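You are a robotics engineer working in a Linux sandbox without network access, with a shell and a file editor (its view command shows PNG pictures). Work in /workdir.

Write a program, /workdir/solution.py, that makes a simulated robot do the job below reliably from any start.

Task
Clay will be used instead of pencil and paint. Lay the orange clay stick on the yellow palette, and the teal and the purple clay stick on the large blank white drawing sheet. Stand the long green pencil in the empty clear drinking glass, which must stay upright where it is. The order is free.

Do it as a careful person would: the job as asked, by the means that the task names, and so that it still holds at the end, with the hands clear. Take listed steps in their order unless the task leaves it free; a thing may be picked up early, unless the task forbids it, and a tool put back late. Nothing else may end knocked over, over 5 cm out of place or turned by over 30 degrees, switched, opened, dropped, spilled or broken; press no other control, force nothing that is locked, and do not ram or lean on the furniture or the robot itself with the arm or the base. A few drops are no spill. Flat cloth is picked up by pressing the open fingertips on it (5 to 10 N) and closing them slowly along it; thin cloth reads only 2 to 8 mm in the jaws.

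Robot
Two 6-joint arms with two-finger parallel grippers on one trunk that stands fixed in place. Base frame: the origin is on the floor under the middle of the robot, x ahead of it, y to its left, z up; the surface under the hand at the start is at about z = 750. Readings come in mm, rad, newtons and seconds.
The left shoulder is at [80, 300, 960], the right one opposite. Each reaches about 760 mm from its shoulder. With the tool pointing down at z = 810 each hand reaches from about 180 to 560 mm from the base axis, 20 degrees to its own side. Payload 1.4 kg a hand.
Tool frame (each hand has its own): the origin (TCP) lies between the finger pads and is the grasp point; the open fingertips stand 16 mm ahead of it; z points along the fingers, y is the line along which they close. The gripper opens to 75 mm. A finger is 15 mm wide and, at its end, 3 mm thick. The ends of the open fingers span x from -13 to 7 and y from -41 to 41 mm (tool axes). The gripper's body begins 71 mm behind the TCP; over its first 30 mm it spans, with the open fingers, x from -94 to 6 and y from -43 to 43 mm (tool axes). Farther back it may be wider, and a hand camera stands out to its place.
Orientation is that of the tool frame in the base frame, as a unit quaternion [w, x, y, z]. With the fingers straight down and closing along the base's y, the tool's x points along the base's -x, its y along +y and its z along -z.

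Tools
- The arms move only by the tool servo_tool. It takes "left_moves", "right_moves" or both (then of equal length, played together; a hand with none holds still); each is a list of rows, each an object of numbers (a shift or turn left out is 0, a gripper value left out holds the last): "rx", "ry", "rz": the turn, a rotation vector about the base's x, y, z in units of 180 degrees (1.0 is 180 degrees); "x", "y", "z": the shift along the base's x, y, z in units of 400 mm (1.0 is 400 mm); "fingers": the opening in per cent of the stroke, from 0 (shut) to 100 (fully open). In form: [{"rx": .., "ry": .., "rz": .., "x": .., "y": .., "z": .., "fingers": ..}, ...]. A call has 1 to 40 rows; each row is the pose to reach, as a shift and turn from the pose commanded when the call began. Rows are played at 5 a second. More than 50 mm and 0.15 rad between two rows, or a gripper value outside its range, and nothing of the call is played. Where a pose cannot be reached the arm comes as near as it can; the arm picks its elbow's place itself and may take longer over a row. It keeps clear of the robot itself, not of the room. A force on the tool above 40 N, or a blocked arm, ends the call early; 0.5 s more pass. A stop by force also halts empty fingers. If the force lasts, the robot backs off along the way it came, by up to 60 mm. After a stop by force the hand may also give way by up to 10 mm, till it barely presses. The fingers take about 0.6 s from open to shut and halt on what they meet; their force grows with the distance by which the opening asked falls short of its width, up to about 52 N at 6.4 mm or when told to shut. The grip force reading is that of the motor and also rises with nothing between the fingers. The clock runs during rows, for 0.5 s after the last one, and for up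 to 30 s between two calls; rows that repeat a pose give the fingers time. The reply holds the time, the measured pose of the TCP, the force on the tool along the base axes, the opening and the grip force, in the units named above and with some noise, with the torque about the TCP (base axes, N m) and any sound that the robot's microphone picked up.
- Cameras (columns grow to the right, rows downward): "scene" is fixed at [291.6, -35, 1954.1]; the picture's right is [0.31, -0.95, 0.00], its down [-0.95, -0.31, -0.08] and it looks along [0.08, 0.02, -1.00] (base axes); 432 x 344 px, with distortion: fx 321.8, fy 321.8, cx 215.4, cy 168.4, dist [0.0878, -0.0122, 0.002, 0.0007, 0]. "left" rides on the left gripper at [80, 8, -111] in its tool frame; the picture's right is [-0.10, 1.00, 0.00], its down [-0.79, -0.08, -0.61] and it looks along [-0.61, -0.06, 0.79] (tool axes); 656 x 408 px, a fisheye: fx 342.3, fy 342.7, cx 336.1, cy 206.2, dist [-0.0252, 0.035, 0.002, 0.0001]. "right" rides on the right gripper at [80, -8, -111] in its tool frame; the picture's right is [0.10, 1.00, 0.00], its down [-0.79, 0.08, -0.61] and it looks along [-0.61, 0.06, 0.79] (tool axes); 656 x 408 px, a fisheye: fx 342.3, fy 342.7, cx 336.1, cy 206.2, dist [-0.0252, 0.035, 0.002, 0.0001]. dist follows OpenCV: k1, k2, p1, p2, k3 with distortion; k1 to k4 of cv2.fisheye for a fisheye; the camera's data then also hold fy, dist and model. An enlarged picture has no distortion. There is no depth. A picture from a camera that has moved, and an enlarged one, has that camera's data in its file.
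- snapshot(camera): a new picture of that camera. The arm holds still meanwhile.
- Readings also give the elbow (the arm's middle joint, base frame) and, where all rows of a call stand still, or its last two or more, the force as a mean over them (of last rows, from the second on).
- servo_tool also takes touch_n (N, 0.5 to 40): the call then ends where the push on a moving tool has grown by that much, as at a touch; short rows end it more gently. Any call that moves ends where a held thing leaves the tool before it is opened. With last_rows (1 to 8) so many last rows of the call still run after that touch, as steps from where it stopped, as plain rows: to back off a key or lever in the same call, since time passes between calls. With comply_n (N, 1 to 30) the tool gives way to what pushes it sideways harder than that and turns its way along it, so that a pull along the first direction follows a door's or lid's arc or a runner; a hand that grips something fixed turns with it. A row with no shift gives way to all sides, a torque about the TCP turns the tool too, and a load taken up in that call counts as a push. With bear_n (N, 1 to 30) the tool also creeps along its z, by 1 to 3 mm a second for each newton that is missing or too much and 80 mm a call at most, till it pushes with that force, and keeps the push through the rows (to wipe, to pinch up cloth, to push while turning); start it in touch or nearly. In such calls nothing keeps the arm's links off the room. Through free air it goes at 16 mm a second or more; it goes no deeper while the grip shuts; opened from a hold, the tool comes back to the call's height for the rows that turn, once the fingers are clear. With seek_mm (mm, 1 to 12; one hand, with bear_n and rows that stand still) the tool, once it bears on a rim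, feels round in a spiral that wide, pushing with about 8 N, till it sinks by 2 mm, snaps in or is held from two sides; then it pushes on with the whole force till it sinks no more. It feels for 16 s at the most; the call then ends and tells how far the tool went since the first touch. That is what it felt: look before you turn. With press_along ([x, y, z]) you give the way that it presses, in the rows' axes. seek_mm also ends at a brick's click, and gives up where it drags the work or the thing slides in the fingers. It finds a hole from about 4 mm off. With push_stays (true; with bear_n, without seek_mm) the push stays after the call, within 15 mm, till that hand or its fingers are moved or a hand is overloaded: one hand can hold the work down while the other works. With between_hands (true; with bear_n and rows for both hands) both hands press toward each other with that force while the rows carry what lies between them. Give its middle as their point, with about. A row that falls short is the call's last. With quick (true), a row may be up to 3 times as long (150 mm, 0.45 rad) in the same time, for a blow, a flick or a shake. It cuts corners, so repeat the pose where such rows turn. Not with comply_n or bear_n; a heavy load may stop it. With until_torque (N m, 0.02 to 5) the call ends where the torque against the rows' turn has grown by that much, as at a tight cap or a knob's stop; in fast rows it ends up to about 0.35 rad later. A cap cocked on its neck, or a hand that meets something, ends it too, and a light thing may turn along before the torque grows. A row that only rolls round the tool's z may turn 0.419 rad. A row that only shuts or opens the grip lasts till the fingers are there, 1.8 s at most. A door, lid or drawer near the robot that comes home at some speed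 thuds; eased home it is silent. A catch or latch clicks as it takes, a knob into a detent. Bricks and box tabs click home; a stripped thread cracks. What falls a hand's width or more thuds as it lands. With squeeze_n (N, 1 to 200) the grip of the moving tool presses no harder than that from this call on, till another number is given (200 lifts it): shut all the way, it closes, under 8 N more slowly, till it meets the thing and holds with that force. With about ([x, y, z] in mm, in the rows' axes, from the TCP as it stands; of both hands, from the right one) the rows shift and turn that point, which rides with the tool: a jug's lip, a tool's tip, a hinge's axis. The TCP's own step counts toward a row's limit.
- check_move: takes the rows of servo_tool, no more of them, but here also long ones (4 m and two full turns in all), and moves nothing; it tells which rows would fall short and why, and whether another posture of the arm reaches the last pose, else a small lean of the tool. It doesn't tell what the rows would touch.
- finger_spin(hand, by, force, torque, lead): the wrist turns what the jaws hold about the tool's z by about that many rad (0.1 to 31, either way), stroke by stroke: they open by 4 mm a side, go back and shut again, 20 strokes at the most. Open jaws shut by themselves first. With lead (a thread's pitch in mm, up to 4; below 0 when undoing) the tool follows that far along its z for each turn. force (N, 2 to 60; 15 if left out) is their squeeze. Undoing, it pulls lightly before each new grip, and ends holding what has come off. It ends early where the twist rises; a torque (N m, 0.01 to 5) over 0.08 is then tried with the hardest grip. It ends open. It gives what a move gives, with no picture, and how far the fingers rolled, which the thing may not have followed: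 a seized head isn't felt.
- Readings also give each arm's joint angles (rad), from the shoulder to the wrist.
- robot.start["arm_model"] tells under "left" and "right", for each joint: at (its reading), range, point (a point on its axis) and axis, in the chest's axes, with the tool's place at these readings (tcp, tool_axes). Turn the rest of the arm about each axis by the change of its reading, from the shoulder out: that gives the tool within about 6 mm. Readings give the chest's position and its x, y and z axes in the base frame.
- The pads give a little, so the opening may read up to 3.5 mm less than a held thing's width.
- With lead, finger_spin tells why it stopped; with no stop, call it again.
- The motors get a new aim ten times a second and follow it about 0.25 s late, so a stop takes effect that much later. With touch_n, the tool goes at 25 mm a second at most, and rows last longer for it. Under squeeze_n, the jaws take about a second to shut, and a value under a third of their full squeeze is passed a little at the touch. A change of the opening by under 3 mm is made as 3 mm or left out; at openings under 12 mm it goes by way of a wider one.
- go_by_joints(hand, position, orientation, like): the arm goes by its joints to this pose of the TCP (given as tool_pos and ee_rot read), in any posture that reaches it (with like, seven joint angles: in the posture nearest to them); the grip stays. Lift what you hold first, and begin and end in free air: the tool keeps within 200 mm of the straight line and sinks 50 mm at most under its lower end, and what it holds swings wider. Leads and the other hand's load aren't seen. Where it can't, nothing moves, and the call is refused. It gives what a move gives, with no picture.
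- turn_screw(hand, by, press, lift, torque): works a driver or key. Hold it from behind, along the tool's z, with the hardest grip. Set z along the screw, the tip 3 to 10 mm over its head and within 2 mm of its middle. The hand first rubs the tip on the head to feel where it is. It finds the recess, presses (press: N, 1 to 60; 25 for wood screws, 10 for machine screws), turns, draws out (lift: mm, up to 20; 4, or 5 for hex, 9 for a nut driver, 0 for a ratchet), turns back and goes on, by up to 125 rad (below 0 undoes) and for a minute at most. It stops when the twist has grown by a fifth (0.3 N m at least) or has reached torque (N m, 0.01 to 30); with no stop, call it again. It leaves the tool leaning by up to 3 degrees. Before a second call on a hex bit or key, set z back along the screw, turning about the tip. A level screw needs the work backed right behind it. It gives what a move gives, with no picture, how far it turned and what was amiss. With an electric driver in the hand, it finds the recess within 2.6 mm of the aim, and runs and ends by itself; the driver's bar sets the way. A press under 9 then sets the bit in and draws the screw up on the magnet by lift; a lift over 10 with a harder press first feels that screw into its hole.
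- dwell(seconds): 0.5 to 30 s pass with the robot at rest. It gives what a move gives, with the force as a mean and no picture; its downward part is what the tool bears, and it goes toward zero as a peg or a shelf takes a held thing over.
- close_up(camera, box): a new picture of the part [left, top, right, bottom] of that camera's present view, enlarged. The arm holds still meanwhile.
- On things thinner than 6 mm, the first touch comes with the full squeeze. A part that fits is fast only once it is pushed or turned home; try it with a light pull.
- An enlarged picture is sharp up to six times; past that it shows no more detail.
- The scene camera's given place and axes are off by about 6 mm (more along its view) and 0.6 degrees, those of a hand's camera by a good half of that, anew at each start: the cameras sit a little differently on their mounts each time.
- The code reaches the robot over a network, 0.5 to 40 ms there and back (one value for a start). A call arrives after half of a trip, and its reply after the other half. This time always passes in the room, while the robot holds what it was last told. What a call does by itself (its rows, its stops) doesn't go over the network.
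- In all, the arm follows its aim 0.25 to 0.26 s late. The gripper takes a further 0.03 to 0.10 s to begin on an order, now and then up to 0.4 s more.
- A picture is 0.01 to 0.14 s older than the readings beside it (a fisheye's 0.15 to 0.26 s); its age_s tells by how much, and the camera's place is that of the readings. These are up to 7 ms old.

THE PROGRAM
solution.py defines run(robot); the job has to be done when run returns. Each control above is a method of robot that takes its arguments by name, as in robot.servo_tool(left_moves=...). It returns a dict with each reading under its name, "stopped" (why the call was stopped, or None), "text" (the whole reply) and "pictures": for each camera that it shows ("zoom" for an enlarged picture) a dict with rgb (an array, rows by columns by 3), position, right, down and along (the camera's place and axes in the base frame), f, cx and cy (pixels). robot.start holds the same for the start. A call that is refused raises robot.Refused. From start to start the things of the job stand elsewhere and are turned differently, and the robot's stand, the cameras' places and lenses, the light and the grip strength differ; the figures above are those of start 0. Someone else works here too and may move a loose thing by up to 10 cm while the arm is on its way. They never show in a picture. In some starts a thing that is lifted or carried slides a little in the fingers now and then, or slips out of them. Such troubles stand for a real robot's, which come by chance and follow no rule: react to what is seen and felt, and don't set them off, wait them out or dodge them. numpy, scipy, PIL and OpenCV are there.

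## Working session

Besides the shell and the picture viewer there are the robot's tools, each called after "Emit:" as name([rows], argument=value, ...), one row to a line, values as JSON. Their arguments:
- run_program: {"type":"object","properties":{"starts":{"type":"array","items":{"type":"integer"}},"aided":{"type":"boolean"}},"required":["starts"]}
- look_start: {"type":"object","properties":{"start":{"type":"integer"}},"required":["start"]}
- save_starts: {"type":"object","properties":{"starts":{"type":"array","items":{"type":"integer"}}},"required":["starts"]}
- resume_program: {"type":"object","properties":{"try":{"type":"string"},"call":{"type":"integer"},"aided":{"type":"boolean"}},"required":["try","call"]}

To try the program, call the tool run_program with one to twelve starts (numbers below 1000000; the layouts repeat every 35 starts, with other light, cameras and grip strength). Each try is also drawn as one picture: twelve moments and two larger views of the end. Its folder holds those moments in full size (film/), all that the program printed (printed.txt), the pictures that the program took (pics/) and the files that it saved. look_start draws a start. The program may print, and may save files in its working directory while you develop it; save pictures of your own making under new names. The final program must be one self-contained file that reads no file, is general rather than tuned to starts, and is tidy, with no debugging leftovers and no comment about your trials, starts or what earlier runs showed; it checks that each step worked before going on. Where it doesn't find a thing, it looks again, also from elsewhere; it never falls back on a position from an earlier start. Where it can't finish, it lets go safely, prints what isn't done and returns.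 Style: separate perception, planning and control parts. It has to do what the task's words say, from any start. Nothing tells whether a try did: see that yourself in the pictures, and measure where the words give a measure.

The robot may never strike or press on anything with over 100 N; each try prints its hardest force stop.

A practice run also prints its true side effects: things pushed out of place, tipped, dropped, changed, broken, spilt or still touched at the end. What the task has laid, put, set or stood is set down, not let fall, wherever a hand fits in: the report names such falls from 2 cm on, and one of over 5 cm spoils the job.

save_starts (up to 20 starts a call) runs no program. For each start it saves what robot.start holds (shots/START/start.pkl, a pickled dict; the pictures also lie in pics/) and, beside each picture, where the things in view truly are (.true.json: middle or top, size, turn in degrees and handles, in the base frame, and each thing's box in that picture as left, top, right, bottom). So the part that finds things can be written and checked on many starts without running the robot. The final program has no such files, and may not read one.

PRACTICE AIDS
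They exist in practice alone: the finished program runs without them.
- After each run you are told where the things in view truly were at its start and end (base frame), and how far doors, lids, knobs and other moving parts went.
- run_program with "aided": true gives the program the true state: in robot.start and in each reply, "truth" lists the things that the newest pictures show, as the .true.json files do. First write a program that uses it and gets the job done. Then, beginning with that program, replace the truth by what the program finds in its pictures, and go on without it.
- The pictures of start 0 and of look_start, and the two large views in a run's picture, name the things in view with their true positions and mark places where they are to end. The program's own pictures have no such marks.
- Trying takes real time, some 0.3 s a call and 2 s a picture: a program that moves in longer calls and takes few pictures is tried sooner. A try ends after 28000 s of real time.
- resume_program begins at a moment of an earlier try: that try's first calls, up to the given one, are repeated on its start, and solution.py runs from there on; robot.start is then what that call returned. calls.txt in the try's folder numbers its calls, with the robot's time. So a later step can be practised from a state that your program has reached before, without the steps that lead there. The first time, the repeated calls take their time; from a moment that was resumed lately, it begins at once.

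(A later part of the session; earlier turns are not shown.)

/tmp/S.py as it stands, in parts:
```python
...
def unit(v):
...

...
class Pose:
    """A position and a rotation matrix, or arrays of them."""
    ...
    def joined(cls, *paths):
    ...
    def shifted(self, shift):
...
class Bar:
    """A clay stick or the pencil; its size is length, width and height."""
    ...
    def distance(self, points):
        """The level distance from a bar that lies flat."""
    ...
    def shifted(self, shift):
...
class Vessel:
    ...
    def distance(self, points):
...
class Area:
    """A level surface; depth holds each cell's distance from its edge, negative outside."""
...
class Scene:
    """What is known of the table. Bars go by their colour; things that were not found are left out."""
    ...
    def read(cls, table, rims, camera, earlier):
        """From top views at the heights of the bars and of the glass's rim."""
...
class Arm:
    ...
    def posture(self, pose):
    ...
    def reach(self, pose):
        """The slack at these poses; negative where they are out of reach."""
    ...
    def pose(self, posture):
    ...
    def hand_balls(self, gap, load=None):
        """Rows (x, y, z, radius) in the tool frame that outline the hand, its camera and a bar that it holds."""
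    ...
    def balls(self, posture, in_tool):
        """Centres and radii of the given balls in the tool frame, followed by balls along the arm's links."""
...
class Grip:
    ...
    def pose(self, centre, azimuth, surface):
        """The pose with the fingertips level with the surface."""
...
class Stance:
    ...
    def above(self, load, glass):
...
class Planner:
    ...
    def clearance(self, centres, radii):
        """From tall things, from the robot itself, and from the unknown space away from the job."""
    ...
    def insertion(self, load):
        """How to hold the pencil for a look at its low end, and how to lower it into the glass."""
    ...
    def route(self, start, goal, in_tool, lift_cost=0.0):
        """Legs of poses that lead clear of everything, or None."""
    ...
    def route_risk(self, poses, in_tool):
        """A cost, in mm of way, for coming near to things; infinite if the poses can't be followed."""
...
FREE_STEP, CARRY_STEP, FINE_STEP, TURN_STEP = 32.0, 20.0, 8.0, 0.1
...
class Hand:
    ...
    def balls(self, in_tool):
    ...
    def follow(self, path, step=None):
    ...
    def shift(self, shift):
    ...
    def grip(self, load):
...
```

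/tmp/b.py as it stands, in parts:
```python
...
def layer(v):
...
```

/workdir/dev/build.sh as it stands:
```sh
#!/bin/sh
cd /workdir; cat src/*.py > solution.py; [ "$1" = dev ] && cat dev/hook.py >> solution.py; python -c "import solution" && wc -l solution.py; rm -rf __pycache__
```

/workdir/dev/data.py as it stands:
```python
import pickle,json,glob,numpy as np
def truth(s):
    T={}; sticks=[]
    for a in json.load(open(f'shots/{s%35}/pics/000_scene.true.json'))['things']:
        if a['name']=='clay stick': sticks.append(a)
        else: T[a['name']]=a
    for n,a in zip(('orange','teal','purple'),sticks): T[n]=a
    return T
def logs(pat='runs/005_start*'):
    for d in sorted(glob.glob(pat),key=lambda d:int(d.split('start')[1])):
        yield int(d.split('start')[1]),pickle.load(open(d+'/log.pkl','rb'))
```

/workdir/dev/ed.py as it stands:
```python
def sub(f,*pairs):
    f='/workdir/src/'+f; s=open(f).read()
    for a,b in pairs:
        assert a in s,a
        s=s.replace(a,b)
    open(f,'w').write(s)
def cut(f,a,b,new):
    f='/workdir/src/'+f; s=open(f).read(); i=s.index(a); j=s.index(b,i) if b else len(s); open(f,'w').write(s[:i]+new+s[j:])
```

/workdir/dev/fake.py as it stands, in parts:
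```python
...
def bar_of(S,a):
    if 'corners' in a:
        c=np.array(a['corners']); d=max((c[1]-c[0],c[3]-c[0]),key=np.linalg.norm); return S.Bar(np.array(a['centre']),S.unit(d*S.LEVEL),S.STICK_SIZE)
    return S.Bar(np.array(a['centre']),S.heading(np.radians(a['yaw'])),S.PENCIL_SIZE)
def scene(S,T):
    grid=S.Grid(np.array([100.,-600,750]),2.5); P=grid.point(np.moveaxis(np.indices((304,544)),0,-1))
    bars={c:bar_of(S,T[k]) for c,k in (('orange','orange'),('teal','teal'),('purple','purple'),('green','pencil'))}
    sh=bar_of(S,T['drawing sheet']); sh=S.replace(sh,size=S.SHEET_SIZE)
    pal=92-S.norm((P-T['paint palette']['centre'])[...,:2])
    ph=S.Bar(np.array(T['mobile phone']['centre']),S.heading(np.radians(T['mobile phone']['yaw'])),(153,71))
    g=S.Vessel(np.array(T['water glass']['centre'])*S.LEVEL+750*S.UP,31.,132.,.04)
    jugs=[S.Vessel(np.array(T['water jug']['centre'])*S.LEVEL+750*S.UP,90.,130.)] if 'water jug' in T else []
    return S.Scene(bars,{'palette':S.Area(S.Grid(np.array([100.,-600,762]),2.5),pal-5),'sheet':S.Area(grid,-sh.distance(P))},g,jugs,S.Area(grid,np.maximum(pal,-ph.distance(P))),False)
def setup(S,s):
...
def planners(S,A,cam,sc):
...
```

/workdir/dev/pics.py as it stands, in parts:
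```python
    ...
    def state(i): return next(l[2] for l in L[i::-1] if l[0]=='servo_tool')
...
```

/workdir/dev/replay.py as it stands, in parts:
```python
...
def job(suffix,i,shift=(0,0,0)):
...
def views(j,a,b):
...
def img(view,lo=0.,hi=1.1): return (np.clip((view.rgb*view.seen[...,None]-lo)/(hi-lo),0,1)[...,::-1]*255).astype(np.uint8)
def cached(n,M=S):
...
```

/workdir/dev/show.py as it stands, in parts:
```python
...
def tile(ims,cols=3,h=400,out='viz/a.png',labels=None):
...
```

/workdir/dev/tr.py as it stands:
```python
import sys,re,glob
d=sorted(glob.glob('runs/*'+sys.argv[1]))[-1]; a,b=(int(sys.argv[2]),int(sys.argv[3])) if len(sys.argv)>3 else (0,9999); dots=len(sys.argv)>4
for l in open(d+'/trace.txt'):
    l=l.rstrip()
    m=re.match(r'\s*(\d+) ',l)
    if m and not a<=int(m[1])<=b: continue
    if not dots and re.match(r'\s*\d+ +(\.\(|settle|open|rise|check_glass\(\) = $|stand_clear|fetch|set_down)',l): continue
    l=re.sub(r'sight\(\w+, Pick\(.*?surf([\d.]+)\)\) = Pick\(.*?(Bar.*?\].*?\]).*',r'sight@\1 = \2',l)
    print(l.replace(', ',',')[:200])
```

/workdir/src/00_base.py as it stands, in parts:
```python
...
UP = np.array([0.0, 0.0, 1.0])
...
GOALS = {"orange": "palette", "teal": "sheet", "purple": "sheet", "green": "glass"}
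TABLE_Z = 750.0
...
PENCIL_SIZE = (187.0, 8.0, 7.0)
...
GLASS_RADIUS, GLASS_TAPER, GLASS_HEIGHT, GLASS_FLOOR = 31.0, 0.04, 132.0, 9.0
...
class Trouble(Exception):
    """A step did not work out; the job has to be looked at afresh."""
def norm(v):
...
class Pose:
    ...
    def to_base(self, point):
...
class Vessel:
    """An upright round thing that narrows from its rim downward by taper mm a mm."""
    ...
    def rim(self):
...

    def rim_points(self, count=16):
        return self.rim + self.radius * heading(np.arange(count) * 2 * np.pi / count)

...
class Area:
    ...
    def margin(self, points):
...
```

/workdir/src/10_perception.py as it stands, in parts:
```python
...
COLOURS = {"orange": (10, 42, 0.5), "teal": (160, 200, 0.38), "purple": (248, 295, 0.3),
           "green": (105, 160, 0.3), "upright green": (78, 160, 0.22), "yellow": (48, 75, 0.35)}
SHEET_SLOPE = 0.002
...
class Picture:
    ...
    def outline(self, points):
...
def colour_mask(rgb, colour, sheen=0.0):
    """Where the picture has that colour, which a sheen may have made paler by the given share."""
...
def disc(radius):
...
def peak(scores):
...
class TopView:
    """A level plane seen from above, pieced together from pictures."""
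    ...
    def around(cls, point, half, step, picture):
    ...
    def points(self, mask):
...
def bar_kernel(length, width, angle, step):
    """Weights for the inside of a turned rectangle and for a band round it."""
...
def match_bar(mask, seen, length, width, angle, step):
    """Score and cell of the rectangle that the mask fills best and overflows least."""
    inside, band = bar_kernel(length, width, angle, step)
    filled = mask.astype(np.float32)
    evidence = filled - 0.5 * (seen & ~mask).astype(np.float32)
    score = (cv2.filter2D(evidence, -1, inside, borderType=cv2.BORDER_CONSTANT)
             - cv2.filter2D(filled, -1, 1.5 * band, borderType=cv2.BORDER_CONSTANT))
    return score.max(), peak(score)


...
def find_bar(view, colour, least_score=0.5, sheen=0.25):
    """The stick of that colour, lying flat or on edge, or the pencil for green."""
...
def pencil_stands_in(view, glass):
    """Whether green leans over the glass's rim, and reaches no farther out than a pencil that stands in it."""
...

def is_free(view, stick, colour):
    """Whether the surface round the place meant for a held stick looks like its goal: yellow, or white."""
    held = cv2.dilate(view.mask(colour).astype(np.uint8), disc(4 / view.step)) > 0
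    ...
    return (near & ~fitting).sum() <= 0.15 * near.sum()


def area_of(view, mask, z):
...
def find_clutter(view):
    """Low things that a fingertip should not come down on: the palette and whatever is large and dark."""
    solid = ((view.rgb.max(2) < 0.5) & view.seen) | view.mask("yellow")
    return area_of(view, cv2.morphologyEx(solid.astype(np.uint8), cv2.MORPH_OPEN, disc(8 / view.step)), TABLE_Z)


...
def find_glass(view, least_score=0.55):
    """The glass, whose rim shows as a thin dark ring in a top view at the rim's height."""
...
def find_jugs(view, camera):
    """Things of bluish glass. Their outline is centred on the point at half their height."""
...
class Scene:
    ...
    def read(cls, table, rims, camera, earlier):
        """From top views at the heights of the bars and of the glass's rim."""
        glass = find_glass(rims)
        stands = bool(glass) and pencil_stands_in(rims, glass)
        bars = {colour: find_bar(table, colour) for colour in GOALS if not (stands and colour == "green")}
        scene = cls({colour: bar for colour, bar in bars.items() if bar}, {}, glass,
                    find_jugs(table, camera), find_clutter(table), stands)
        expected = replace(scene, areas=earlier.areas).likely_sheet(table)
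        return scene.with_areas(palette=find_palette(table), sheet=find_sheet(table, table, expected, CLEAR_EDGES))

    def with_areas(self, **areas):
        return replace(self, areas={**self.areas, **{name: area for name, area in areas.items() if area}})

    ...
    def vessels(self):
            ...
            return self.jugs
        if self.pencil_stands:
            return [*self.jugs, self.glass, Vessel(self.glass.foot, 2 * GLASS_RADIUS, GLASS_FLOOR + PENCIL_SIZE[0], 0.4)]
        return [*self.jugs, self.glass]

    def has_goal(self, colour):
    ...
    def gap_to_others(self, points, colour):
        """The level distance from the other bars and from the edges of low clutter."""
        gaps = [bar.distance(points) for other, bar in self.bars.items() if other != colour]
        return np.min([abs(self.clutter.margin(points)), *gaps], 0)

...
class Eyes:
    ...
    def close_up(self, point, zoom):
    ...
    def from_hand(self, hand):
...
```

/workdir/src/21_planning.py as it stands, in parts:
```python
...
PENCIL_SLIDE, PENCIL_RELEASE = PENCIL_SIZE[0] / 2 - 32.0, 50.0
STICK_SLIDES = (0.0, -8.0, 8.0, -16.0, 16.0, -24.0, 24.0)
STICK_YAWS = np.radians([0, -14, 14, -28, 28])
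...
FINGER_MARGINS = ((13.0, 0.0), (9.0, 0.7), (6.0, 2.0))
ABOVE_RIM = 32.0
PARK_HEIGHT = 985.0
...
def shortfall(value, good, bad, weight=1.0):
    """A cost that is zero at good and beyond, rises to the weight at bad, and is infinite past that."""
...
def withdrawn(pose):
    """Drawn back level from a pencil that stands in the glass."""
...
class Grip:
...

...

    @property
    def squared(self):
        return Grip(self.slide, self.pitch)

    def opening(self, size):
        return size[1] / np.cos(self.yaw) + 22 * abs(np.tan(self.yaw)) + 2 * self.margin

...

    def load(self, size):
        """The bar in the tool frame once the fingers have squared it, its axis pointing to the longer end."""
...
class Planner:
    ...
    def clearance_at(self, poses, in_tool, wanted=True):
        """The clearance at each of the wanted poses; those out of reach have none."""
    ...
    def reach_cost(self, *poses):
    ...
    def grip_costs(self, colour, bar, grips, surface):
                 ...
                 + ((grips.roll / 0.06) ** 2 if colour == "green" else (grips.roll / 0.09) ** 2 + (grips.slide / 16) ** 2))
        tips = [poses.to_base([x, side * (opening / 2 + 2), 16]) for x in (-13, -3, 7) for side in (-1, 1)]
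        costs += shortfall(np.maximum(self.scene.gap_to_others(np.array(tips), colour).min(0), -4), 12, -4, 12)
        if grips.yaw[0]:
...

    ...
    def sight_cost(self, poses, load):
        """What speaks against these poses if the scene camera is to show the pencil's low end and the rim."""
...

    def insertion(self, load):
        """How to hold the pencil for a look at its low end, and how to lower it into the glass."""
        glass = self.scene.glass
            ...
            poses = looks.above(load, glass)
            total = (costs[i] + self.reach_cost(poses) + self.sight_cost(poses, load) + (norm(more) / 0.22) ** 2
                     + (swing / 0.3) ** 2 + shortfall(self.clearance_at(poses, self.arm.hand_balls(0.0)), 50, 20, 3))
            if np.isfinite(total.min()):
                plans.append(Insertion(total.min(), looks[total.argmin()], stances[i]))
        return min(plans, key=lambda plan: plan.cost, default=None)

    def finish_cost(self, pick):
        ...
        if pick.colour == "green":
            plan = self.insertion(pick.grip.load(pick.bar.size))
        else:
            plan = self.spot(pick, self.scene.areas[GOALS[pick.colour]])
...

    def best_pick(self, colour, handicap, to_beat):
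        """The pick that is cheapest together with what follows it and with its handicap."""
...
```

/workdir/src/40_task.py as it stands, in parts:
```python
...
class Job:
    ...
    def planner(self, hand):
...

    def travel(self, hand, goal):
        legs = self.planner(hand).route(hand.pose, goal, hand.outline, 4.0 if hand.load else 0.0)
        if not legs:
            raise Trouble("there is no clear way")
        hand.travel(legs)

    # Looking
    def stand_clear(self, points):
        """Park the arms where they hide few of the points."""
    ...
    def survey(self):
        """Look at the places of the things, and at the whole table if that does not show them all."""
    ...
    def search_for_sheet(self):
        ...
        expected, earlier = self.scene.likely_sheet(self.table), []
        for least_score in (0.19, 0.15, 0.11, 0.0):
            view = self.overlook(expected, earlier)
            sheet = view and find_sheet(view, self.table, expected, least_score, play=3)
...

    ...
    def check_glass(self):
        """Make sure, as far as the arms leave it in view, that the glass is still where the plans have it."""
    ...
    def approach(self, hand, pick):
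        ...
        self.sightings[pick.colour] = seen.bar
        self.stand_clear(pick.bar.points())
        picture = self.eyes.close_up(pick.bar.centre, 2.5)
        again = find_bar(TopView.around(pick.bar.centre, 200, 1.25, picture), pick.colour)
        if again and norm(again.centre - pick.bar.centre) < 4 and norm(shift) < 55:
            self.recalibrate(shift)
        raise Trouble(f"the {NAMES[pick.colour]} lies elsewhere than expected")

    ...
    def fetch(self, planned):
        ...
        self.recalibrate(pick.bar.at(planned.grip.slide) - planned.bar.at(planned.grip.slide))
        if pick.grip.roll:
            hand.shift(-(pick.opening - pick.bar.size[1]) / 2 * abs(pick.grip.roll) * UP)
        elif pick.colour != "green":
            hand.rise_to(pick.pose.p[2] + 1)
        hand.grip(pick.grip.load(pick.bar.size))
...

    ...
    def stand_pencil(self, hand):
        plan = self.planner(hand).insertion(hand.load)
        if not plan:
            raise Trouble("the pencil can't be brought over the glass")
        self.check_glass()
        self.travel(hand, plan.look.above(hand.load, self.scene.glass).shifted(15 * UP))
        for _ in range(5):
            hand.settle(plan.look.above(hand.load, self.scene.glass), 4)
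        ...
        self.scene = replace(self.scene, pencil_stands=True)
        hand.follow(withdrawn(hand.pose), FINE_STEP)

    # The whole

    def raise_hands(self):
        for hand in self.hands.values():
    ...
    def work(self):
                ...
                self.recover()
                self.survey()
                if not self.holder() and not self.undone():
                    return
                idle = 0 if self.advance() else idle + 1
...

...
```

View /workdir/viz/a.png

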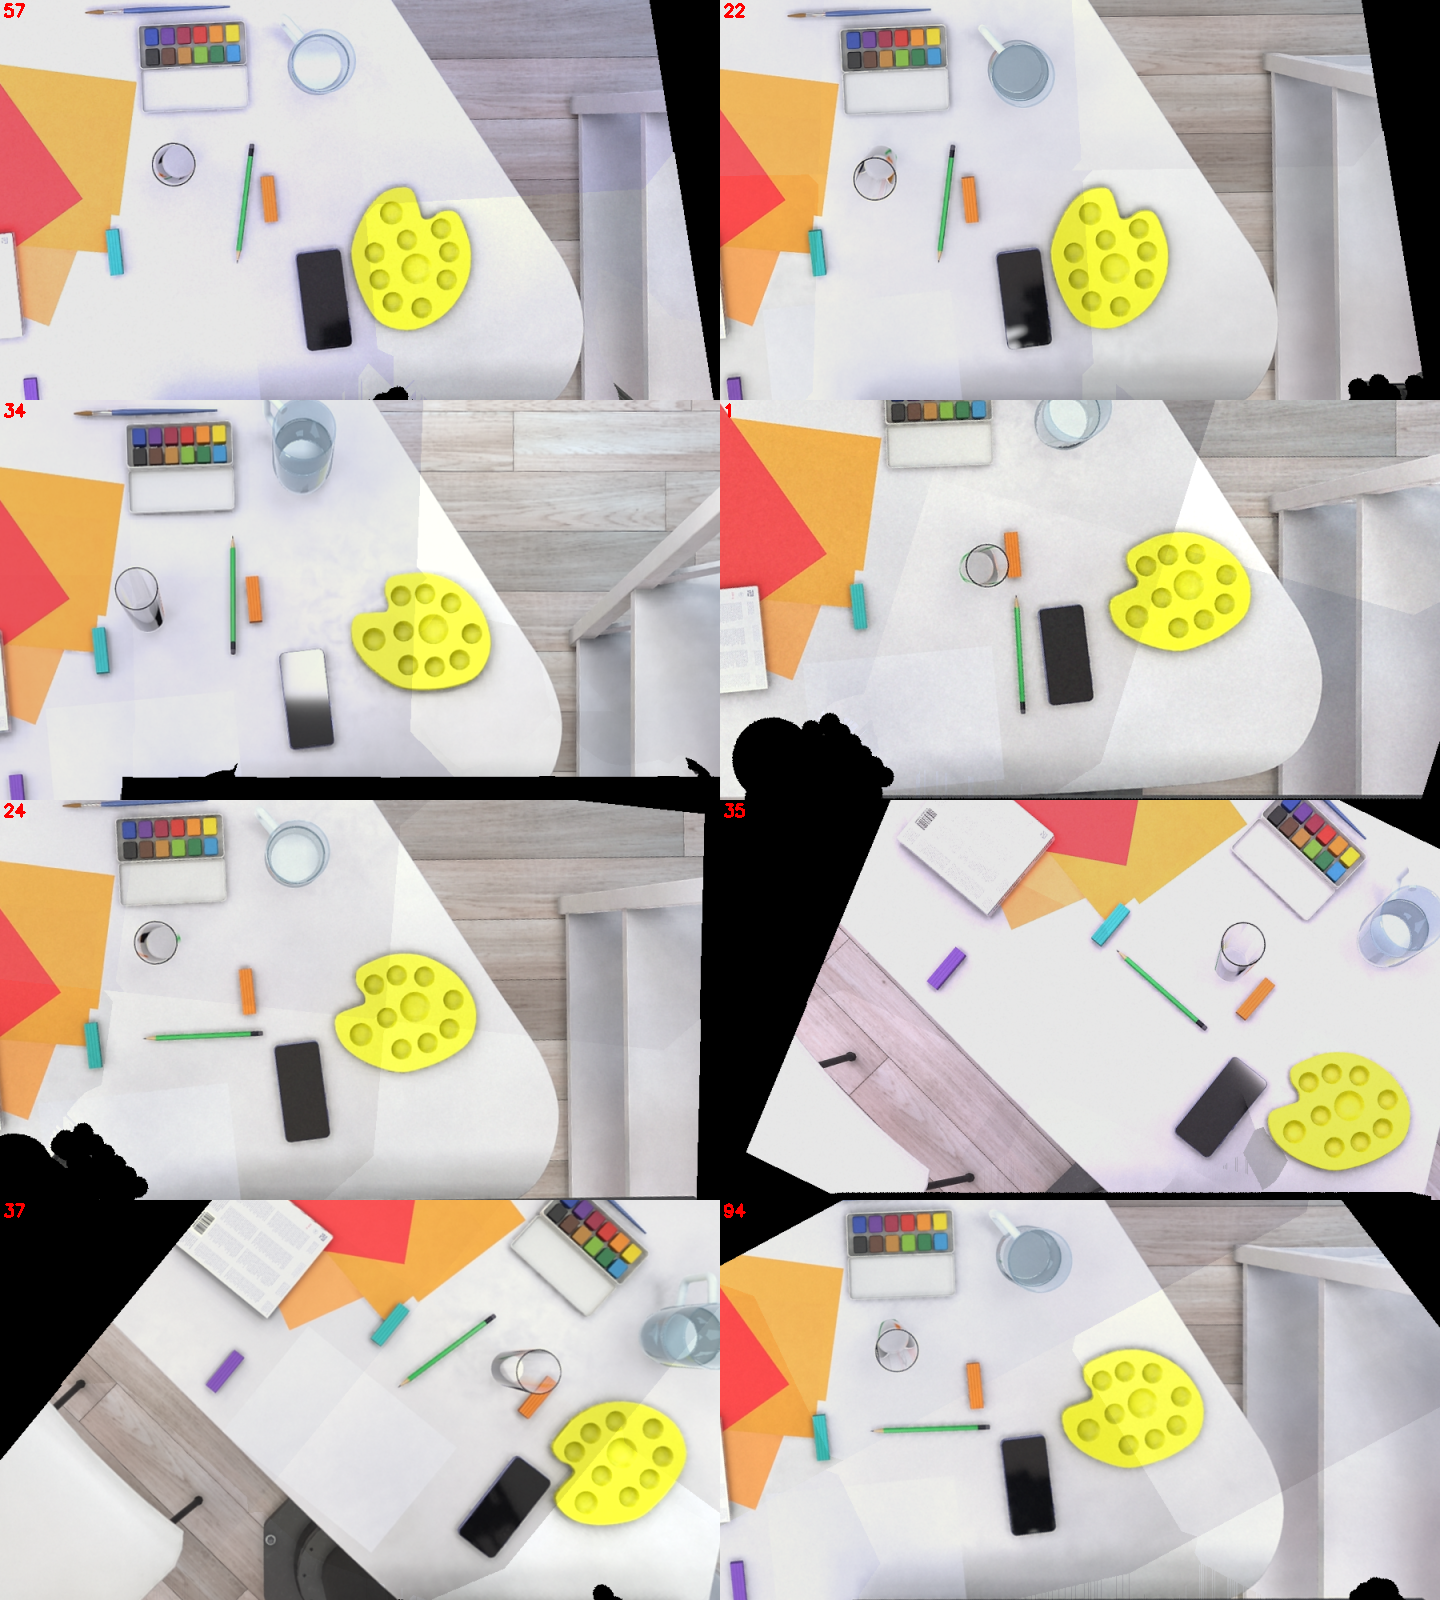

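```bash
cd /workdir && python - <<'E'
import sys; sys.path.insert(0,'dev')
from ed import *
sub('10_perception.py',
('''"upright green": (78, 160, 0.22), "yellow": (48, 75, 0.35)}''','''"upright green": (78, 160, 0.22), "yellow": (48, 75, 0.35)}'''),
('''    """Score and cell of the rectangle that the mask fills best and overflows least."""
    inside, band = bar_kernel(length, width, angle, step)
    filled = mask.astype(np.float32)
    evidence = filled - 0.5 * (seen & ~mask).astype(np.float32)
    score = (cv2.filter2D(evidence, -1, inside, borderType=cv2.BORDER_CONSTANT)
             - cv2.filter2D(filled, -1, 1.5 * band, borderType=cv2.BORDER_CONSTANT))
    return score.max(), peak(score)
''','''    """Score and cell of the rectangle that the mask fills best and overflows least, also where the view ends."""
    def mean(layer, kernel):
        return cv2.filter2D(layer.astype(np.float32), -1, kernel, borderType=cv2.BORDER_CONSTANT)

    inside, band = bar_kernel(length, width, angle, step)
    score = (mean(mask - 0.5 * (seen & ~mask), inside) - 1.5 * mean(mask, band)
             - 0.8 * np.maximum(mean(seen, inside - band), 0))
    return score.max(), peak(score)
'''),
('''    """Low things that a fingertip should not come down on: the palette and whatever is large and dark."""
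    solid = ((view.rgb.max(2) < 0.5) & view.seen) | view.mask("yellow")
    return area_of(view, cv2.morphologyEx(solid.astype(np.uint8), cv2.MORPH_OPEN, disc(8 / view.step)), TABLE_Z)
''','''    """Low things that a fingertip should not come down on: whatever is large, and dark or of a warm colour."""
    red, _, blue = cv2.split(view.rgb)
    patches = [cv2.morphologyEx((mask & view.seen).astype(np.uint8), cv2.MORPH_OPEN, disc(radius / view.step))
               for mask, radius in ((view.rgb.max(2) < 0.5, 8), (red - blue > 0.25, 14))]
    return area_of(view, np.max(patches, 0), TABLE_Z)
'''),
('''def is_free(''','''def shows_pencil_in(picture, glass):
    """Whether a hand's camera sees green where a pencil that stands in the glass would be."""
    room = glass.with_pencil.rim_points()
    region = picture.outline(np.vstack([room, glass.rim_points() - glass.height * UP])) > picture.hidden
    return (colour_mask(cv2.blur(picture.rgb, (3, 3)), "upright green") & region).sum() > 150


def is_free('''),
('''        """From top views at the heights of the bars and of the glass's rim."""
        glass = find_glass(rims)
        stands = bool(glass) and pencil_stands_in(rims, glass)
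        bars = {colour: find_bar(table, colour) for colour in GOALS if not (stands and colour == "green")}
        scene = cls({colour: bar for colour, bar in bars.items() if bar}, {}, glass,
                    find_jugs(table, camera), find_clutter(table), stands)
''','''        """From top views at the heights of the bars and of the glass's rim.

        From above, a standing pencil may show end-on or as long as a lying one; so two of three signs decide.
        """
        glass, bars = find_glass(rims), {colour: find_bar(table, colour) for colour in GOALS}
        stands = sum([earlier.pencil_stands, not bars["green"], bool(glass and pencil_stands_in(rims, glass))]) > 1
        if stands:
            del bars["green"]
        scene = cls({colour: bar for colour, bar in bars.items() if bar}, {}, glass,
                    find_jugs(table, camera), find_clutter(table), stands)
'''),
('''        if self.pencil_stands:
            return [*self.jugs, self.glass, Vessel(self.glass.foot, 2 * GLASS_RADIUS, GLASS_FLOOR + PENCIL_SIZE[0], 0.4)]
        return [*self.jugs, self.glass]
''','''        return [*self.jugs, self.glass] + [self.glass.with_pencil] * self.pencil_stands
'''),
('''from the other bars and from the edges of low clutter."""''','''from the other bars and from low clutter."""'''),
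('''[abs(self.clutter.margin(points)), *gaps]''','''[-self.clutter.margin(points), *gaps]'''),
)
sub('00_base.py',('''    def rim_points(self''','''    @property
    def with_pencil(self):
        """The room that a pencil may take up when it leans in this vessel."""
        return Vessel(self.foot, 2 * self.radius, GLASS_FLOOR + PENCIL_SIZE[0], 0.4)

    def rim_points(self'''))
sub('21_planning.py',
('STICK_SLIDES = (0.0, -8.0, 8.0, -16.0, 16.0, -24.0, 24.0)','STICK_SLIDES = (0.0, -8.0, 8.0, -15.0, 15.0, -20.0, 20.0, -24.0, 24.0)'),
('''        tips = [poses.to_base([x, side * (opening / 2 + 2), 16]) for x in (-13, -3, 7) for side in (-1, 1)]
''','''        tips = [poses.to_base([x, side * (gap / 2 + 2), 16])
                for x, side, gap in product((-13, -3, 7), (-1, 1), (opening, bar.size[1]))]
'''))
sub('40_task.py',
('''        for least_score in (0.19, 0.15, 0.11, 0.0):
''','''        for least_score in (0.19, 0.15, 0.11) + (() if "sheet" in self.scene.areas else (0.0,)):
'''),
('''        self.stand_clear(pick.bar.points())
        picture = self.eyes.close_up(pick.bar.centre, 2.5)
        again = find_bar(TopView.around(pick.bar.centre, 200, 1.25, picture), pick.colour)
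        if again and norm(again.centre - pick.bar.centre) < 4 and norm(shift) < 55:
''','''        self.survey()
        if norm(self.scene.bars[pick.colour].centre - pick.bar.centre) < 5 and norm(shift) < 55:
'''),
('''        if pick.grip.roll:
            hand.shift(-(pick.opening - pick.bar.size[1]) / 2 * abs(pick.grip.roll) * UP)
''','''        if pick.grip.roll:
            rise = (pick.opening - pick.bar.size[1]) / 2 * abs(pick.grip.roll)
            hand.shift(-(rise + (4.0 if pick.colour == "green" else 0.0)) * UP)
'''),
('''        hand.follow(withdrawn(hand.pose), FINE_STEP)
''','''        hand.follow(withdrawn(hand.pose), FINE_STEP)
        if not shows_pencil_in(self.eyes.from_hand(hand), self.scene.glass):
            self.scene = replace(self.scene, pencil_stands=False)
            raise Trouble("the pencil is not to be seen in the glass")
'''),
)
E
dev/build.sh dev; python dev/t_scene.py; python dev/tr.py 011_start76 150 260 | cut -c1-170 | head -70
```

```text
1796 solution.py
1 or[ 13 -13]19 te[ 11 -13]19 pu - gr[ 11 -13]8 pa[ 15 -35] dr[ 11 -15] gl[ 11 -12] j1 [0.77, 0.99, 0.99, 0.5, 0.99, 0.41] 3.8s
2 or[ 2 -3]19 te[ 4 -2]19 pu[5 0]19 gr[ 3 -3]8 pa[ 11 -22] dr[2 1] gl[ 3 -4] j1 [0.76, 1.0, 1.0, 1.0, 0.99, 0.56] 3.8s
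3 or[ 14 -17]19 te[ 14 -11]19 pu[11 -7]19 gr[ 11 -14]8 pa[ 0 -4] dr[  8 -10] gl[ 16 -14] j1 [0.74, 1.0, 1.0, 1.0, 1.0, 0.46] 3.7s
5 or[-7 -1]19 te[-8  1]19 pu[-9  1]19 gr[-8  0]8 pa[-21  10] dr[-10   2] gl[-6  1] j1 [0.85, 1.0, 0.99, 1.0, 0.99, 0.65] 3.9s
7 or[5 6]19 te[4 6]19 pu[4 5]19 gr[5 7]8 pa[23 -6] dr[3 7] gl[4 7] j1 [0.81, 1.0, 1.0, 1.0, 0.97, 0.67] 3.7s
10 or[-7 -2]19 te[-7  0]19 pu[-8  3]19 gr[-7 -2]8 pa[ -6 -23] dr[-7  0] gl[-6 -2] j1 [0.71, 0.99, 1.0, 1.0, 0.98, 0.62] 3.7s
12 or[7 2]19 te[5 2]19 pu[3 1]19 gr[7 3]8 pa[-10  -6] dr[4 2] gl[8 2] j1 [0.84, 1.0, 1.0, 1.0, 0.97, 0.49] 3.8s
13 or[-11   1]19 te[-9 -1]19 pu[-7  0]19 gr[-9  1]8 pa[-29 -11] dr[-7  4] gl[-10   0] j1 [0.8, 1.0, 1.0, 1.0, 0.97, 0.66] 3.7s
18 or[-12  -6]19 te[-11  -6]19 pu[-9 -7]19 gr[-10  -7]8 pa[-20 -25] dr[-9 -4] gl[-11  -6] j1 [0.79, 1.0, 0.99, 0.99, 0.94, 0.6] 3.7s
21 or[16 19]19 te[16 22]19 pu[13 25]19 gr[16 18]8 pa[12 -4] dr[14 23] gl[14 18] j1 [0.72, 0.99, 1.0, 1.0, 0.97, 0.34] 3.7s
22 or[-8  4]19 te[-11   2]19 pu[-12   0]19 gr[-8  4]8 pa[-24   4] dr[-9  0] gl[-9  4] j1 [0.8, 1.0, 1.0, 1.0, 0.97, 0.35] 3.6s
24 or[5 8]19 te[1 8]19 pu - gr[4 6]8 pa[  7 -15] dr - gl[ 3 10] j1 [0.79, 1.0, 1.0, 0.5, 0.96, 0.27] 3.4s
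29 or[-21  -8]19 te[-18  -7]19 pu[-17  -3]19 gr[-21  -7]8 pa[-16 -30] dr[-16   0] gl[-18  -7] j1 [0.74, 1.0, 1.0, 1.0, 1.0, 0.48] 3.8s
31 or[21  5]19 te[20  5]19 pu[18  5]19 gr[19  4]8 pa[41  6] dr[21  6] gl[19  5] j1 [0.81, 1.0, 1.0, 1.0, 0.95, 0.57] 3.7s
34 or[-7 -2]19 te[-7 -3]19 pu[-7 -3]19 gr[-8 -3]8 pa[-12 -22] dr[-9 -1] gl[-8 -2] j1 [0.88, 1.0, 1.0, 1.0, 0.88, 0.4] 3.5s
35 or[-1  3]19 te[2 3]19 pu[5 4]19 gr[1 3]8 pa[ -3 -17] dr - gl[0 2] j1 [0.8, 1.0, 1.0, 1.0, 0.95, 0.27] 3.6s
37 or[1 0]19 te[2 4]19 pu[1 7]19 gr[4 1]8 pa[ 10 -22] dr[-1  5] gl[2 0] j1 [0.75, 0.9, 1.0, 1.0, 0.98, 0.56] 3.7s
45 or[-12 -16]19 te[-10 -19]19 pu[ -6 -18]19 gr[-11 -17]8 pa[-10 -34] dr[ -8 -13] gl[-11 -16] j1 [0.8, 1.0, 1.0, 0.99, 0.98, 0.53] 3.8s
56 or[-8  9]19 te[-9  9]19 pu[-9 11]19 gr[-8  8]8 pa[-12 -13] dr[-11  12] gl[-8  8] j1 [0.81, 0.99, 1.0, 1.0, 0.98, 0.47] 3.8s
57 or[ -7 -26]19 te[-10 -25]19 pu[-13 -26]19 gr[ -6 -26]8 pa[-26 -30] dr - gl[ -6 -23] j1 [0.78, 1.0, 1.0, 1.0, 0.98, 0.27] 3.6s
69 or[16  5]19 te[12  3]19 pu[12 -1]19 gr[14  5]8 pa[ 14 -15] dr[14  2] gl[12  4] j1 [0.78, 1.0, 1.0, 1.0, 0.97, 0.28] 3.5s
71 or[ 5 -8]19 te[ 3 -6]19 pu[ 1 -6]19 gr[ 2 -8]8 pa[  8 -32] dr[ 5 -6] gl[ 5 -6] j1 [0.8, 1.0, 1.0, 1.0, 0.95, 0.36] 3.6s
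75 or[-12  -2]19 te[-11  -2]19 pu[-10  -1]19 gr[-12  -2]8 pa[-27  10] dr[-11   0] gl[-11  -2] j1 [0.83, 1.0, 0.99, 1.0, 0.97, 0.55] 3.7s
94 or[14 -4]19 te[13 -4]19 pu[14 -5]19 gr[14 -6]8 pa[ 14 -26] dr[14 -1] gl[12 -3] j1 [0.81, 1.0, 0.99, 1.0, 0.96, 0.39] 3.5s
150 survey()
157  =  or[310.0,-317.0] te[411.0,98.0] pu[459.0,156.0] gr[516.0,-77.0] pa[315.0,-313.0] sh[421.0,115.0] V[550.0,-156.2] V[577.6,-405.0] stands=False
157 choose() = Pick(green,right,cost57.2,c15,Bar[516.3,-77.0,755.0][0.64,0.77,0.0],s-62 p40 r-7 y0 m9 surf750.0)
158  travel(right,P[436.7,-161.4,831.9]tilt41)
159  sight@750.0 = Bar[525.5,-59.8,754.6][0.6,0.8,0.0]
162  recalibrate([11.6,15.2,0.0]) =
162  !! the pencil lies elsewhere than expected
162 survey()
170  =  gr[528.0,-62.0] or[322.0,-302.0] te[422.0,113.0] pu[471.0,171.0] pa[326.0,-298.0] sh[434.0,130.0] V[561.2,-141.2] V[589.3,-389.7] stands=False
170 choose() = Pick(green,right,cost58.5,c14,Bar[527.8,-61.9,755.0][0.64,0.77,0.0],s-62 p32 r-7 y0 m9 surf750.0)
171  travel(right,P[453.2,-138.9,838.1]tilt33)
172  sight@750.0 = Bar[522.9,-64.4,754.5][0.6,0.8,0.0]
173  check_glass() =
176  sight@751.0 = Bar[518.0,-71.6,755.7][0.61,0.79,0.0]
177  touch_down(P[474.6,-126.3,769.3]tilt33,4.5)
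184   = 2.5
184  sight@754.7 = Bar[516.0,-77.1,758.5][0.62,0.78,0.0]
185  recalibrate([-10.8,-16.0,3.5]) =
186  grip(Bar[-49.1,0.0,47.0][-0.85,0.0,0.53]) =  gap 6.4 F 43.1
190 stand_pencil(right)
190  check_glass() =
191  travel(right,P[540.7,-119.9,1084.9]tilt65)
191   !! there is no clear way
191  !! there is no clear way
192 survey()
199  =  or[311.0,-318.0] te[411.0,97.0] pu[460.0,155.0] pa[316.0,-314.0] sh[423.0,114.0] V[551.2,-157.5] V[578.0,-405.8] stands=False
199 stand_pencil(right)
199  check_glass() =
200  travel(right,P[541.5,-120.1,1084.9]tilt65)
200   !! there is no clear way
200  !! there is no clear way
201 survey()
207  =  or[311.0,-318.0] te[411.0,97.0] pu[460.0,155.0] pa[316.0,-314.0] sh[423.0,114.0] V[551.2,-157.5] V[578.1,-405.8] stands=False
207 stand_pencil(right)
207  check_glass() =
208  travel(right,P[541.5,-120.1,1084.9]tilt65)
208   !! there is no clear way
208  !! there is no clear way
209 survey()
215  =  or[311.0,-318.0] te[411.0,97.0] pu[460.0,155.0] pa[316.0,-314.0] sh[423.0,114.0] V[551.2,-157.5] V[578.1,-405.8] stands=False
215 put_back(right)
215  travel(right,P[474.5,-129.2,811.9]tilt32)
217   touch_down(P[474.5,-129.2,771.9]tilt32,2.0)
223    = 1.0
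226 survey()
233  =  or[311.0,-318.0] te[411.0,97.0] pu[460.0,155.0] gr[520.0,-80.0] pa[316.0,-314.0] sh[423.0,114.0] V[551.2,-157.5] V[578.4,-405.7] stands=False
233 choose() = Pick(green,right,cost58.1,c13,Bar[519.5,-80.0,755.0][0.65,0.76,0.0],s-62 p40 r-7 y0 m9 surf750.0)
234  travel(right,P[439.0,-163.6,831.9]tilt41)
235  sight@750.0 = Bar[527.7,-62.4,754.8][0.61,0.79,0.0]
238  recalibrate([10.9,15.4,0.0]) =
238  !! the pencil lies elsewhere than expected
238 survey()
245  =  gr[530.0,-65.0] or[322.0,-303.0] te[422.0,113.0] pu[471.0,170.0] pa[327.0,-299.0] sh[434.0,130.0] V[561.2,-142.5] V[589.1,-390.5] stands=False
245 choose() = Pick(green,right,cost63.7,c11,Bar[530.2,-64.8,755.0][0.65,0.76,0.0],s-62 p32 r-7 y0 m9 surf750.0)
246  travel(right,P[454.8,-141.1,838.1]tilt33)
247  sight@750.0 = Bar[523.8,-66.9,754.5][0.61,0.79,0.0]
248  check_glass() =
251  sight@751.0 = Bar[520.4,-74.0,755.7][0.62,0.78,0.0]
252  touch_down(P[476.1,-128.1,769.4]tilt33,4.5)
```

```bash
cd /workdir && cat > dev/t_route.py <<'E'
import sys,time; sys.path[:0]=['dev']
from replay import *
import fake; from data import truth
j=job('011_start76',191); V,R,cam=views(j,192,199); j.scene=S.Scene.read(V,R,cam,S.Scene()); j.link.readings=j.link.robot.state(191)
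h=j.hands['right']; print(j.scene.glass, h.pose.p)
h.load=S.Bar(np.array([-49.1,0.0,47.0]),S.unit(np.array([-0.85,0.0,0.53])),S.PENCIL_SIZE)
P=j.planner(h); plan=P.insertion(h.load); goal=plan.look.above(h.load,j.scene.glass).shifted(15*S.UP)
print(goal.p,np.degrees(h.arm.posture(h.pose)).round(),np.degrees(h.arm.posture(goal)).round(),np.degrees(h.arm.limits).round().T, h.arm.reach(h.pose),h.arm.reach(goal))
for name in ('plain_routes','bent_routes'):
    t=time.time(); rs=[P.route_risk(S.Pose.joined(*l),h.outline) for l in getattr(P,name)(h.pose,goal)]; print(name,np.isfinite(rs).sum(),len(rs),np.min(rs),time.time()-t)
up=h.pose.shifted(np.arange(0,300,20)[:,None]*S.UP); c,r=h.arm.balls(h.arm.posture(up),h.outline)
print(np.c_[up.p,P.clearance(c,r),(c[...,2]-r).min(-1),h.arm.reach(up)*100,np.degrees(h.arm.posture(up))].round())
t=time.time(); legs=P.route(h.pose,goal,h.outline,4.); print(time.time()-t)
if legs:
  path=S.Pose.joined(*legs); c,r=h.arm.balls(h.arm.posture(path),h.outline)
  print(np.c_[path.p,P.clearance(c,r),(c[...,2]-r).min(-1),h.arm.reach(path)*100].round()[::2])
E
python dev/t_route.py; python dev/tr.py 011_start76 260 460 | cut -c1-170 | grep -v "survey\|check_glass\| =  or" | tail -32
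```

```text
Vessel(foot=array([ 551.25, -153.75,  750.  ]), radius=31.0, height=132.0, taper=0.04) [ 472.8 -126.9  811.8]
[ 489.89990661 -168.90851662 1076.68184669] [ 22. -60.  96. -67.  11. -30.] [ 39. -57.  55.  -5. -62. -73.] [[-148. -178.  -12. -164.  -88. -118.]
 [ 173.   28.  161.   12.   88.  118.]] 1.1454303800116739 0.30082278924812744
plain_routes 44 98 116.49255462239265 0.46456241607666016
bent_routes 200 1500 13.32126915068854 6.363483905792236
[[ 4.730e+02 -1.270e+02  8.120e+02  2.000e+01  7.930e+02  1.150e+02
   2.200e+01 -6.000e+01  9.600e+01 -6.700e+01  1.100e+01 -3.000e+01]
 [ 4.730e+02 -1.270e+02  8.320e+02  3.200e+01  8.130e+02  1.170e+02
   2.200e+01 -6.200e+01  9.400e+01 -6.300e+01  1.100e+01 -3.000e+01]
 [ 4.730e+02 -1.270e+02  8.520e+02  3.700e+01  8.330e+02  1.210e+02
   2.200e+01 -6.400e+01  9.200e+01 -5.900e+01  1.100e+01 -3.000e+01]
 [ 4.730e+02 -1.270e+02  8.720e+02  3.900e+01  8.530e+02  1.160e+02
   2.200e+01 -6.600e+01  9.000e+01 -5.400e+01  1.100e+01 -3.000e+01]
 [ 4.730e+02 -1.270e+02  8.920e+02  4.100e+01  8.730e+02  1.080e+02
   2.200e+01 -6.800e+01  8.700e+01 -5.000e+01  1.100e+01 -3.000e+01]
 [ 4.730e+02 -1.270e+02  9.120e+02  4.500e+01  8.930e+02  1.010e+02
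   2.200e+01 -6.900e+01  8.400e+01 -4.600e+01  1.100e+01 -3.000e+01]
 [ 4.730e+02 -1.270e+02  9.320e+02  5.500e+01  9.130e+02  9.300e+01
   2.200e+01 -7.000e+01  8.100e+01 -4.200e+01  1.100e+01 -3.000e+01]
 [ 4.730e+02 -1.270e+02  9.520e+02  6.900e+01  9.330e+02  8.600e+01
   2.200e+01 -7.100e+01  7.800e+01 -3.700e+01  1.100e+01 -3.000e+01]
 [ 4.730e+02 -1.270e+02  9.720e+02  8.500e+01  9.530e+02  7.800e+01
   2.200e+01 -7.100e+01  7.300e+01 -3.300e+01  1.100e+01 -3.000e+01]
 [ 4.730e+02 -1.270e+02  9.920e+02  1.030e+02  9.730e+02  7.000e+01
   2.200e+01 -7.100e+01  6.900e+01 -2.800e+01  1.100e+01 -3.000e+01]
 [ 4.730e+02 -1.270e+02  1.012e+03  1.050e+02  9.930e+02  6.200e+01
   2.200e+01 -7.100e+01  6.400e+01 -2.400e+01  1.100e+01 -3.000e+01]
 [ 4.730e+02 -1.270e+02  1.032e+03  1.060e+02  1.013e+03  5.300e+01
   2.200e+01 -7.000e+01  5.800e+01 -1.900e+01  1.100e+01 -3.000e+01]
 [ 4.730e+02 -1.270e+02  1.052e+03  1.060e+02  1.013e+03  4.400e+01
   2.200e+01 -6.900e+01  5.200e+01 -1.400e+01  1.100e+01 -3.000e+01]
 [ 4.730e+02 -1.270e+02  1.072e+03  1.080e+02  1.012e+03  3.400e+01
   2.200e+01 -6.700e+01  4.400e+01 -8.000e+00  1.100e+01 -3.000e+01]
 [ 4.730e+02 -1.270e+02  1.092e+03  1.100e+02  1.010e+03  2.300e+01
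   2.200e+01 -6.400e+01  3.500e+01 -1.000e+00  1.100e+01 -3.000e+01]]
0.29236388206481934
[[ 473. -127.  812.   20.  793.  115.]
 [ 473. -127.  875.   40.  856.  115.]
 [ 473. -127.  937.   58.  919.   91.]
 [ 473. -127. 1000.  105.  982.   67.]
 [ 474. -129. 1003.  106.  978.   63.]
 [ 475. -132. 1010.  110.  971.   55.]
 [ 476. -136. 1016.  112.  964.   48.]
 [ 478. -139. 1022.  109.  956.   42.]
 [ 479. -143. 1029.  104.  948.   36.]
 [ 481. -146. 1035.   96.  941.   30.]
 [ 482. -150. 1042.   85.  935.   26.]
 [ 483. -153. 1048.   72.  929.   23.]
 [ 485. -157. 1054.   57.  925.   22.]
 [ 486. -160. 1061.   45.  922.   21.]
 [ 488. -164. 1067.   40.  922.   23.]
 [ 489. -167. 1073.   42.  924.   27.]
 [ 490. -169. 1077.   44.  926.   30.]
 [ 490. -169. 1077.   44.  926.   30.]
 [ 490. -169. 1077.   44.  926.   30.]
 [ 490. -169. 1077.   44.  926.   30.]]
261   = 2.4
261  sight@754.7 = Bar[519.1,-79.4,757.7][0.62,0.78,0.0]
265  sight@754.2 = Bar[521.6,-76.8,758.9][0.63,0.78,0.0]
266  touch_down(P[477.1,-130.7,772.5]tilt33,4.5)
276   = -0.3
276  sight@755.1 = Bar[518.6,-77.6,758.2][0.62,0.78,0.0]
277  recalibrate([-10.2,-14.0,3.2]) =
278  grip(Bar[-49.2,0.0,47.0][-0.85,0.0,0.53]) =  gap 6.4 F 43.5
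282 stand_pencil(right)
283  travel(right,P[541.3,-119.1,1085.1]tilt65)
283   !! there is no clear way
283  !! there is no clear way
291 stand_pencil(right)
292  travel(right,P[525.0,-119.0,1083.2]tilt69)
294  measure(right)
295   find_end(Bar[543.3,-138.6,1008.7][0.11,-0.17,-0.98]) = [556.7,-146.8,935.7]
295   =  Bar[-49.0,-3.0,47.3][-0.84,-0.05,0.53] low [559.5,-149.3,917.1] V[551.6,-156.6]
296  measure(right)
297   find_end(Bar[542.5,-139.6,1002.7][0.1,-0.18,-0.98]) = [550.9,-152.2,929.8]
297   =  Bar[-48.9,-3.3,47.3][-0.84,-0.06,0.54] low [553.0,-155.5,911.2] V[551.2,-156.2]
302  touch_down(P[530.7,-146.2,917.4]tilt62,2.0)
311   = -7.2
320 wind_up()
```

```bash
cd /workdir && sed -i 's/^h=j.hands/j.scene=j.scene.shifted(np.array([0,-3.7,0.])); h=j.hands/' dev/t_route.py && python dev/t_route.py | head -6 | cut -c1-200
```

```text
Vessel(foot=array([ 551.25, -157.45,  750.  ]), radius=31.0, height=132.0, taper=0.04) [ 472.8 -126.9  811.8]
[ 489.89990661 -172.60851662 1076.68184669] [ 22. -60.  96. -67.  11. -30.] [ 38. -58.  56.  -7. -62. -74.] [[-148. -178.  -12. -164.  -88. -118.]
 [ 173.   28.  161.   12.   88.  118.]] 1.1454303800116739 0.3221419304756256
plain_routes 45 98 93.70584422384732 0.46877217292785645
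bent_routes 207 1500 12.933235803016057 6.453005075454712
[[ 4.730e+02 -1.270e+02  8.120e+02  2.000e+01  7.930e+02  1.150e+02
```

```bash
cd /workdir && sed -i 's/^P=j.planner(h); /P=j.planner(h); P.camera=cam; /' dev/t_route.py && python dev/t_route.py | head -6 | cut -c1-200
```

```text
Vessel(foot=array([ 551.25, -157.45,  750.  ]), radius=31.0, height=132.0, taper=0.04) [ 472.8 -126.9  811.8]
[ 541.41882268 -119.97891664 1084.89358002] [ 22. -60.  96. -67.  11. -30.] [  40.  -39.   24.   11.  -65. -102.] [[-148. -178.  -12. -164.  -88. -118.]
 [ 173.   28.  161.   12.   88.  118.]] 1.1454303800116739 0.01247211614503535
plain_routes 0 98 inf 0.04924440383911133
bent_routes 0 1500 inf 0.810732364654541
[[ 4.730e+02 -1.270e+02  8.120e+02  2.000e+01  7.930e+02  1.150e+02
```

```bash
cd /workdir && python - <<'E'
import sys; sys.path.insert(0,'dev')
from ed import *
sub('21_planning.py',
('ABOVE_RIM = 32.0','ABOVE_RIM, ARRIVAL = 32.0, 15.0 * UP'),
('''    def insertion(self, load):
        """How to hold the pencil for a look at its low end, and how to lower it into the glass."""''',
'''    def insertions(self, load):
        """Ways to hold the pencil for a look at its low end and to lower it into the glass, the cheapest first."""'''),
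('''            total = (costs[i] + self.reach_cost(poses) + self.sight_cost(poses, load) + (norm(more) / 0.22) ** 2
                     + (swing / 0.3) ** 2 + shortfall(self.clearance_at(poses, self.arm.hand_balls(0.0)), 50, 20, 3))
''','''            total = (costs[i] + self.reach_cost(poses, poses.shifted(ARRIVAL)) + self.sight_cost(poses, load)
                     + (norm(more) / 0.22) ** 2 + (swing / 0.3) ** 2
                     + shortfall(self.clearance_at(poses, self.arm.hand_balls(0.0)), 50, 20, 3))
'''),
('''        return min(plans, key=lambda plan: plan.cost, default=None)
''','''        return sorted(plans, key=lambda plan: plan.cost)
'''),
('''            plan = self.insertion(pick.grip.load(pick.bar.size))
''','''            plan = next(iter(self.insertions(pick.grip.load(pick.bar.size))), None)
'''))
sub('40_task.py',
('''    def travel(self, hand, goal):
        legs = self.planner(hand).route(hand.pose, goal, hand.outline, 4.0 if hand.load else 0.0)
        if not legs:
            raise Trouble("there is no clear way")
        hand.travel(legs)
''','''    def travel(self, hand, *goals):
        """Go to the first of the poses to which a clear way leads, and tell which one that is."""
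        for index, goal in enumerate(goals):
            legs = self.planner(hand).route(hand.pose, goal, hand.outline, 4.0 if hand.load else 0.0)
            if legs:
                hand.travel(legs)
                return index
        raise Trouble("there is no clear way")
'''),
('''        plan = self.planner(hand).insertion(hand.load)
        if not plan:
            raise Trouble("the pencil can't be brought over the glass")
        self.check_glass()
        self.travel(hand, plan.look.above(hand.load, self.scene.glass).shifted(15 * UP))
''','''        plans = self.planner(hand).insertions(hand.load)[:4]
        self.check_glass()
        plan = plans[self.travel(hand, *(plan.look.above(hand.load, self.scene.glass).shifted(ARRIVAL) for plan in plans))]
'''))
E
python - <<'E'
import re
s=open('/workdir/dev/fake.py').read()
s=s.replace("S.Area(grid,np.maximum(pal,-ph.distance(P)))","S.Area(grid,np.max([pal,-ph.distance(P),paper],0))")
s=s.replace("    g=S.Vessel(","""    c=np.array(T['paper sheet']['own_corners']); e=[c[1]-c[0],c[3]-c[0]]; e.sort(key=np.linalg.norm)
    paper=-S.Bar(c.mean(0),S.unit(e[1]*S.LEVEL),(np.linalg.norm(e[1]),np.linalg.norm(e[0]))).distance(P)
    g=S.Vessel(""") if 'paper=' not in s else s
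s=s.replace("if 'corners' in a:","if 'corners' in a:")
open('/workdir/dev/fake.py','w').write(s)
E
dev/build.sh dev; cat > /tmp/b.py <<'E'
import sys; sys.path[:0]=['/workdir','/workdir/dev']
from replay import *
from show import tile
import fake
ims=[];lab=[]
for n in (57,22,35,37,94,3,21,45):
    V,R,cam=cached(n); sc=S.Scene.read(V,R,cam,S.Scene()); st,A,_=fake.setup(S,n); P=fake.planners(S,A,cam,sc); best=None
    for h in S.HANDS: best=P[h].best_pick('teal',lambda p:0,best.cost if best else np.inf) or best
    g=best.grip; print(n,best.hand,round(best.cost,1),round(best.clearance),g.slide,np.degrees([g.pitch,g.roll,g.yaw]).round(),g.margin)
    im=img(V).copy(); m=(sc.clutter.depth>0).astype(np.uint8); im[(m-cv2.erode(m,np.ones((3,3),np.uint8)))>0]=(255,0,0)
    for x in (-13,-3,7):
        for s in (-1,1):
            q=((best.pose.to_base([x,s*best.opening/2,16])-V.grid.corner)/V.step)[:2].round().astype(int); im[q[0]-1:q[0]+1,q[1]-1:q[1]+1]=0
    q=((best.bar.centre-V.grid.corner)/V.step)[:2].astype(int)
    ims.append(im[max(q[0]-80,0):q[0]+80,q[1]-80:q[1]+80][::-1,::-1].copy()); lab.append(str(n))
tile(ims,4,300,labels=lab)
E
python /tmp/b.py
```

```text
1798 solution.pyTraceback (most recent call last):
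  File "/tmp/b.py", line 8, in <module>
    for h in S.HANDS: best=P[h].best_pick('teal',lambda p:0,best.cost if best else np.inf) or best
                           ~~~~~~~~~~~~~~^^^^^^^^^^^^^^^^^^^^^^^^^^^^^^^^^^^^^^^^^^^^^^^^^
  File "/workdir/solution.py", line 1177, in best_pick
    cost = pick.cost + self.finish_cost(pick)
                       ~~~~~~~~~~~~~~~~^^^^^^
  File "/workdir/solution.py", line 1167, in finish_cost
    plan = self.spot(pick, self.scene.areas[GOALS[pick.colour]])
                           ~~~~~~~~~~~~~~~~^^^^^^^^^^^^^^^^^^^^
KeyError: 'sheet'
```

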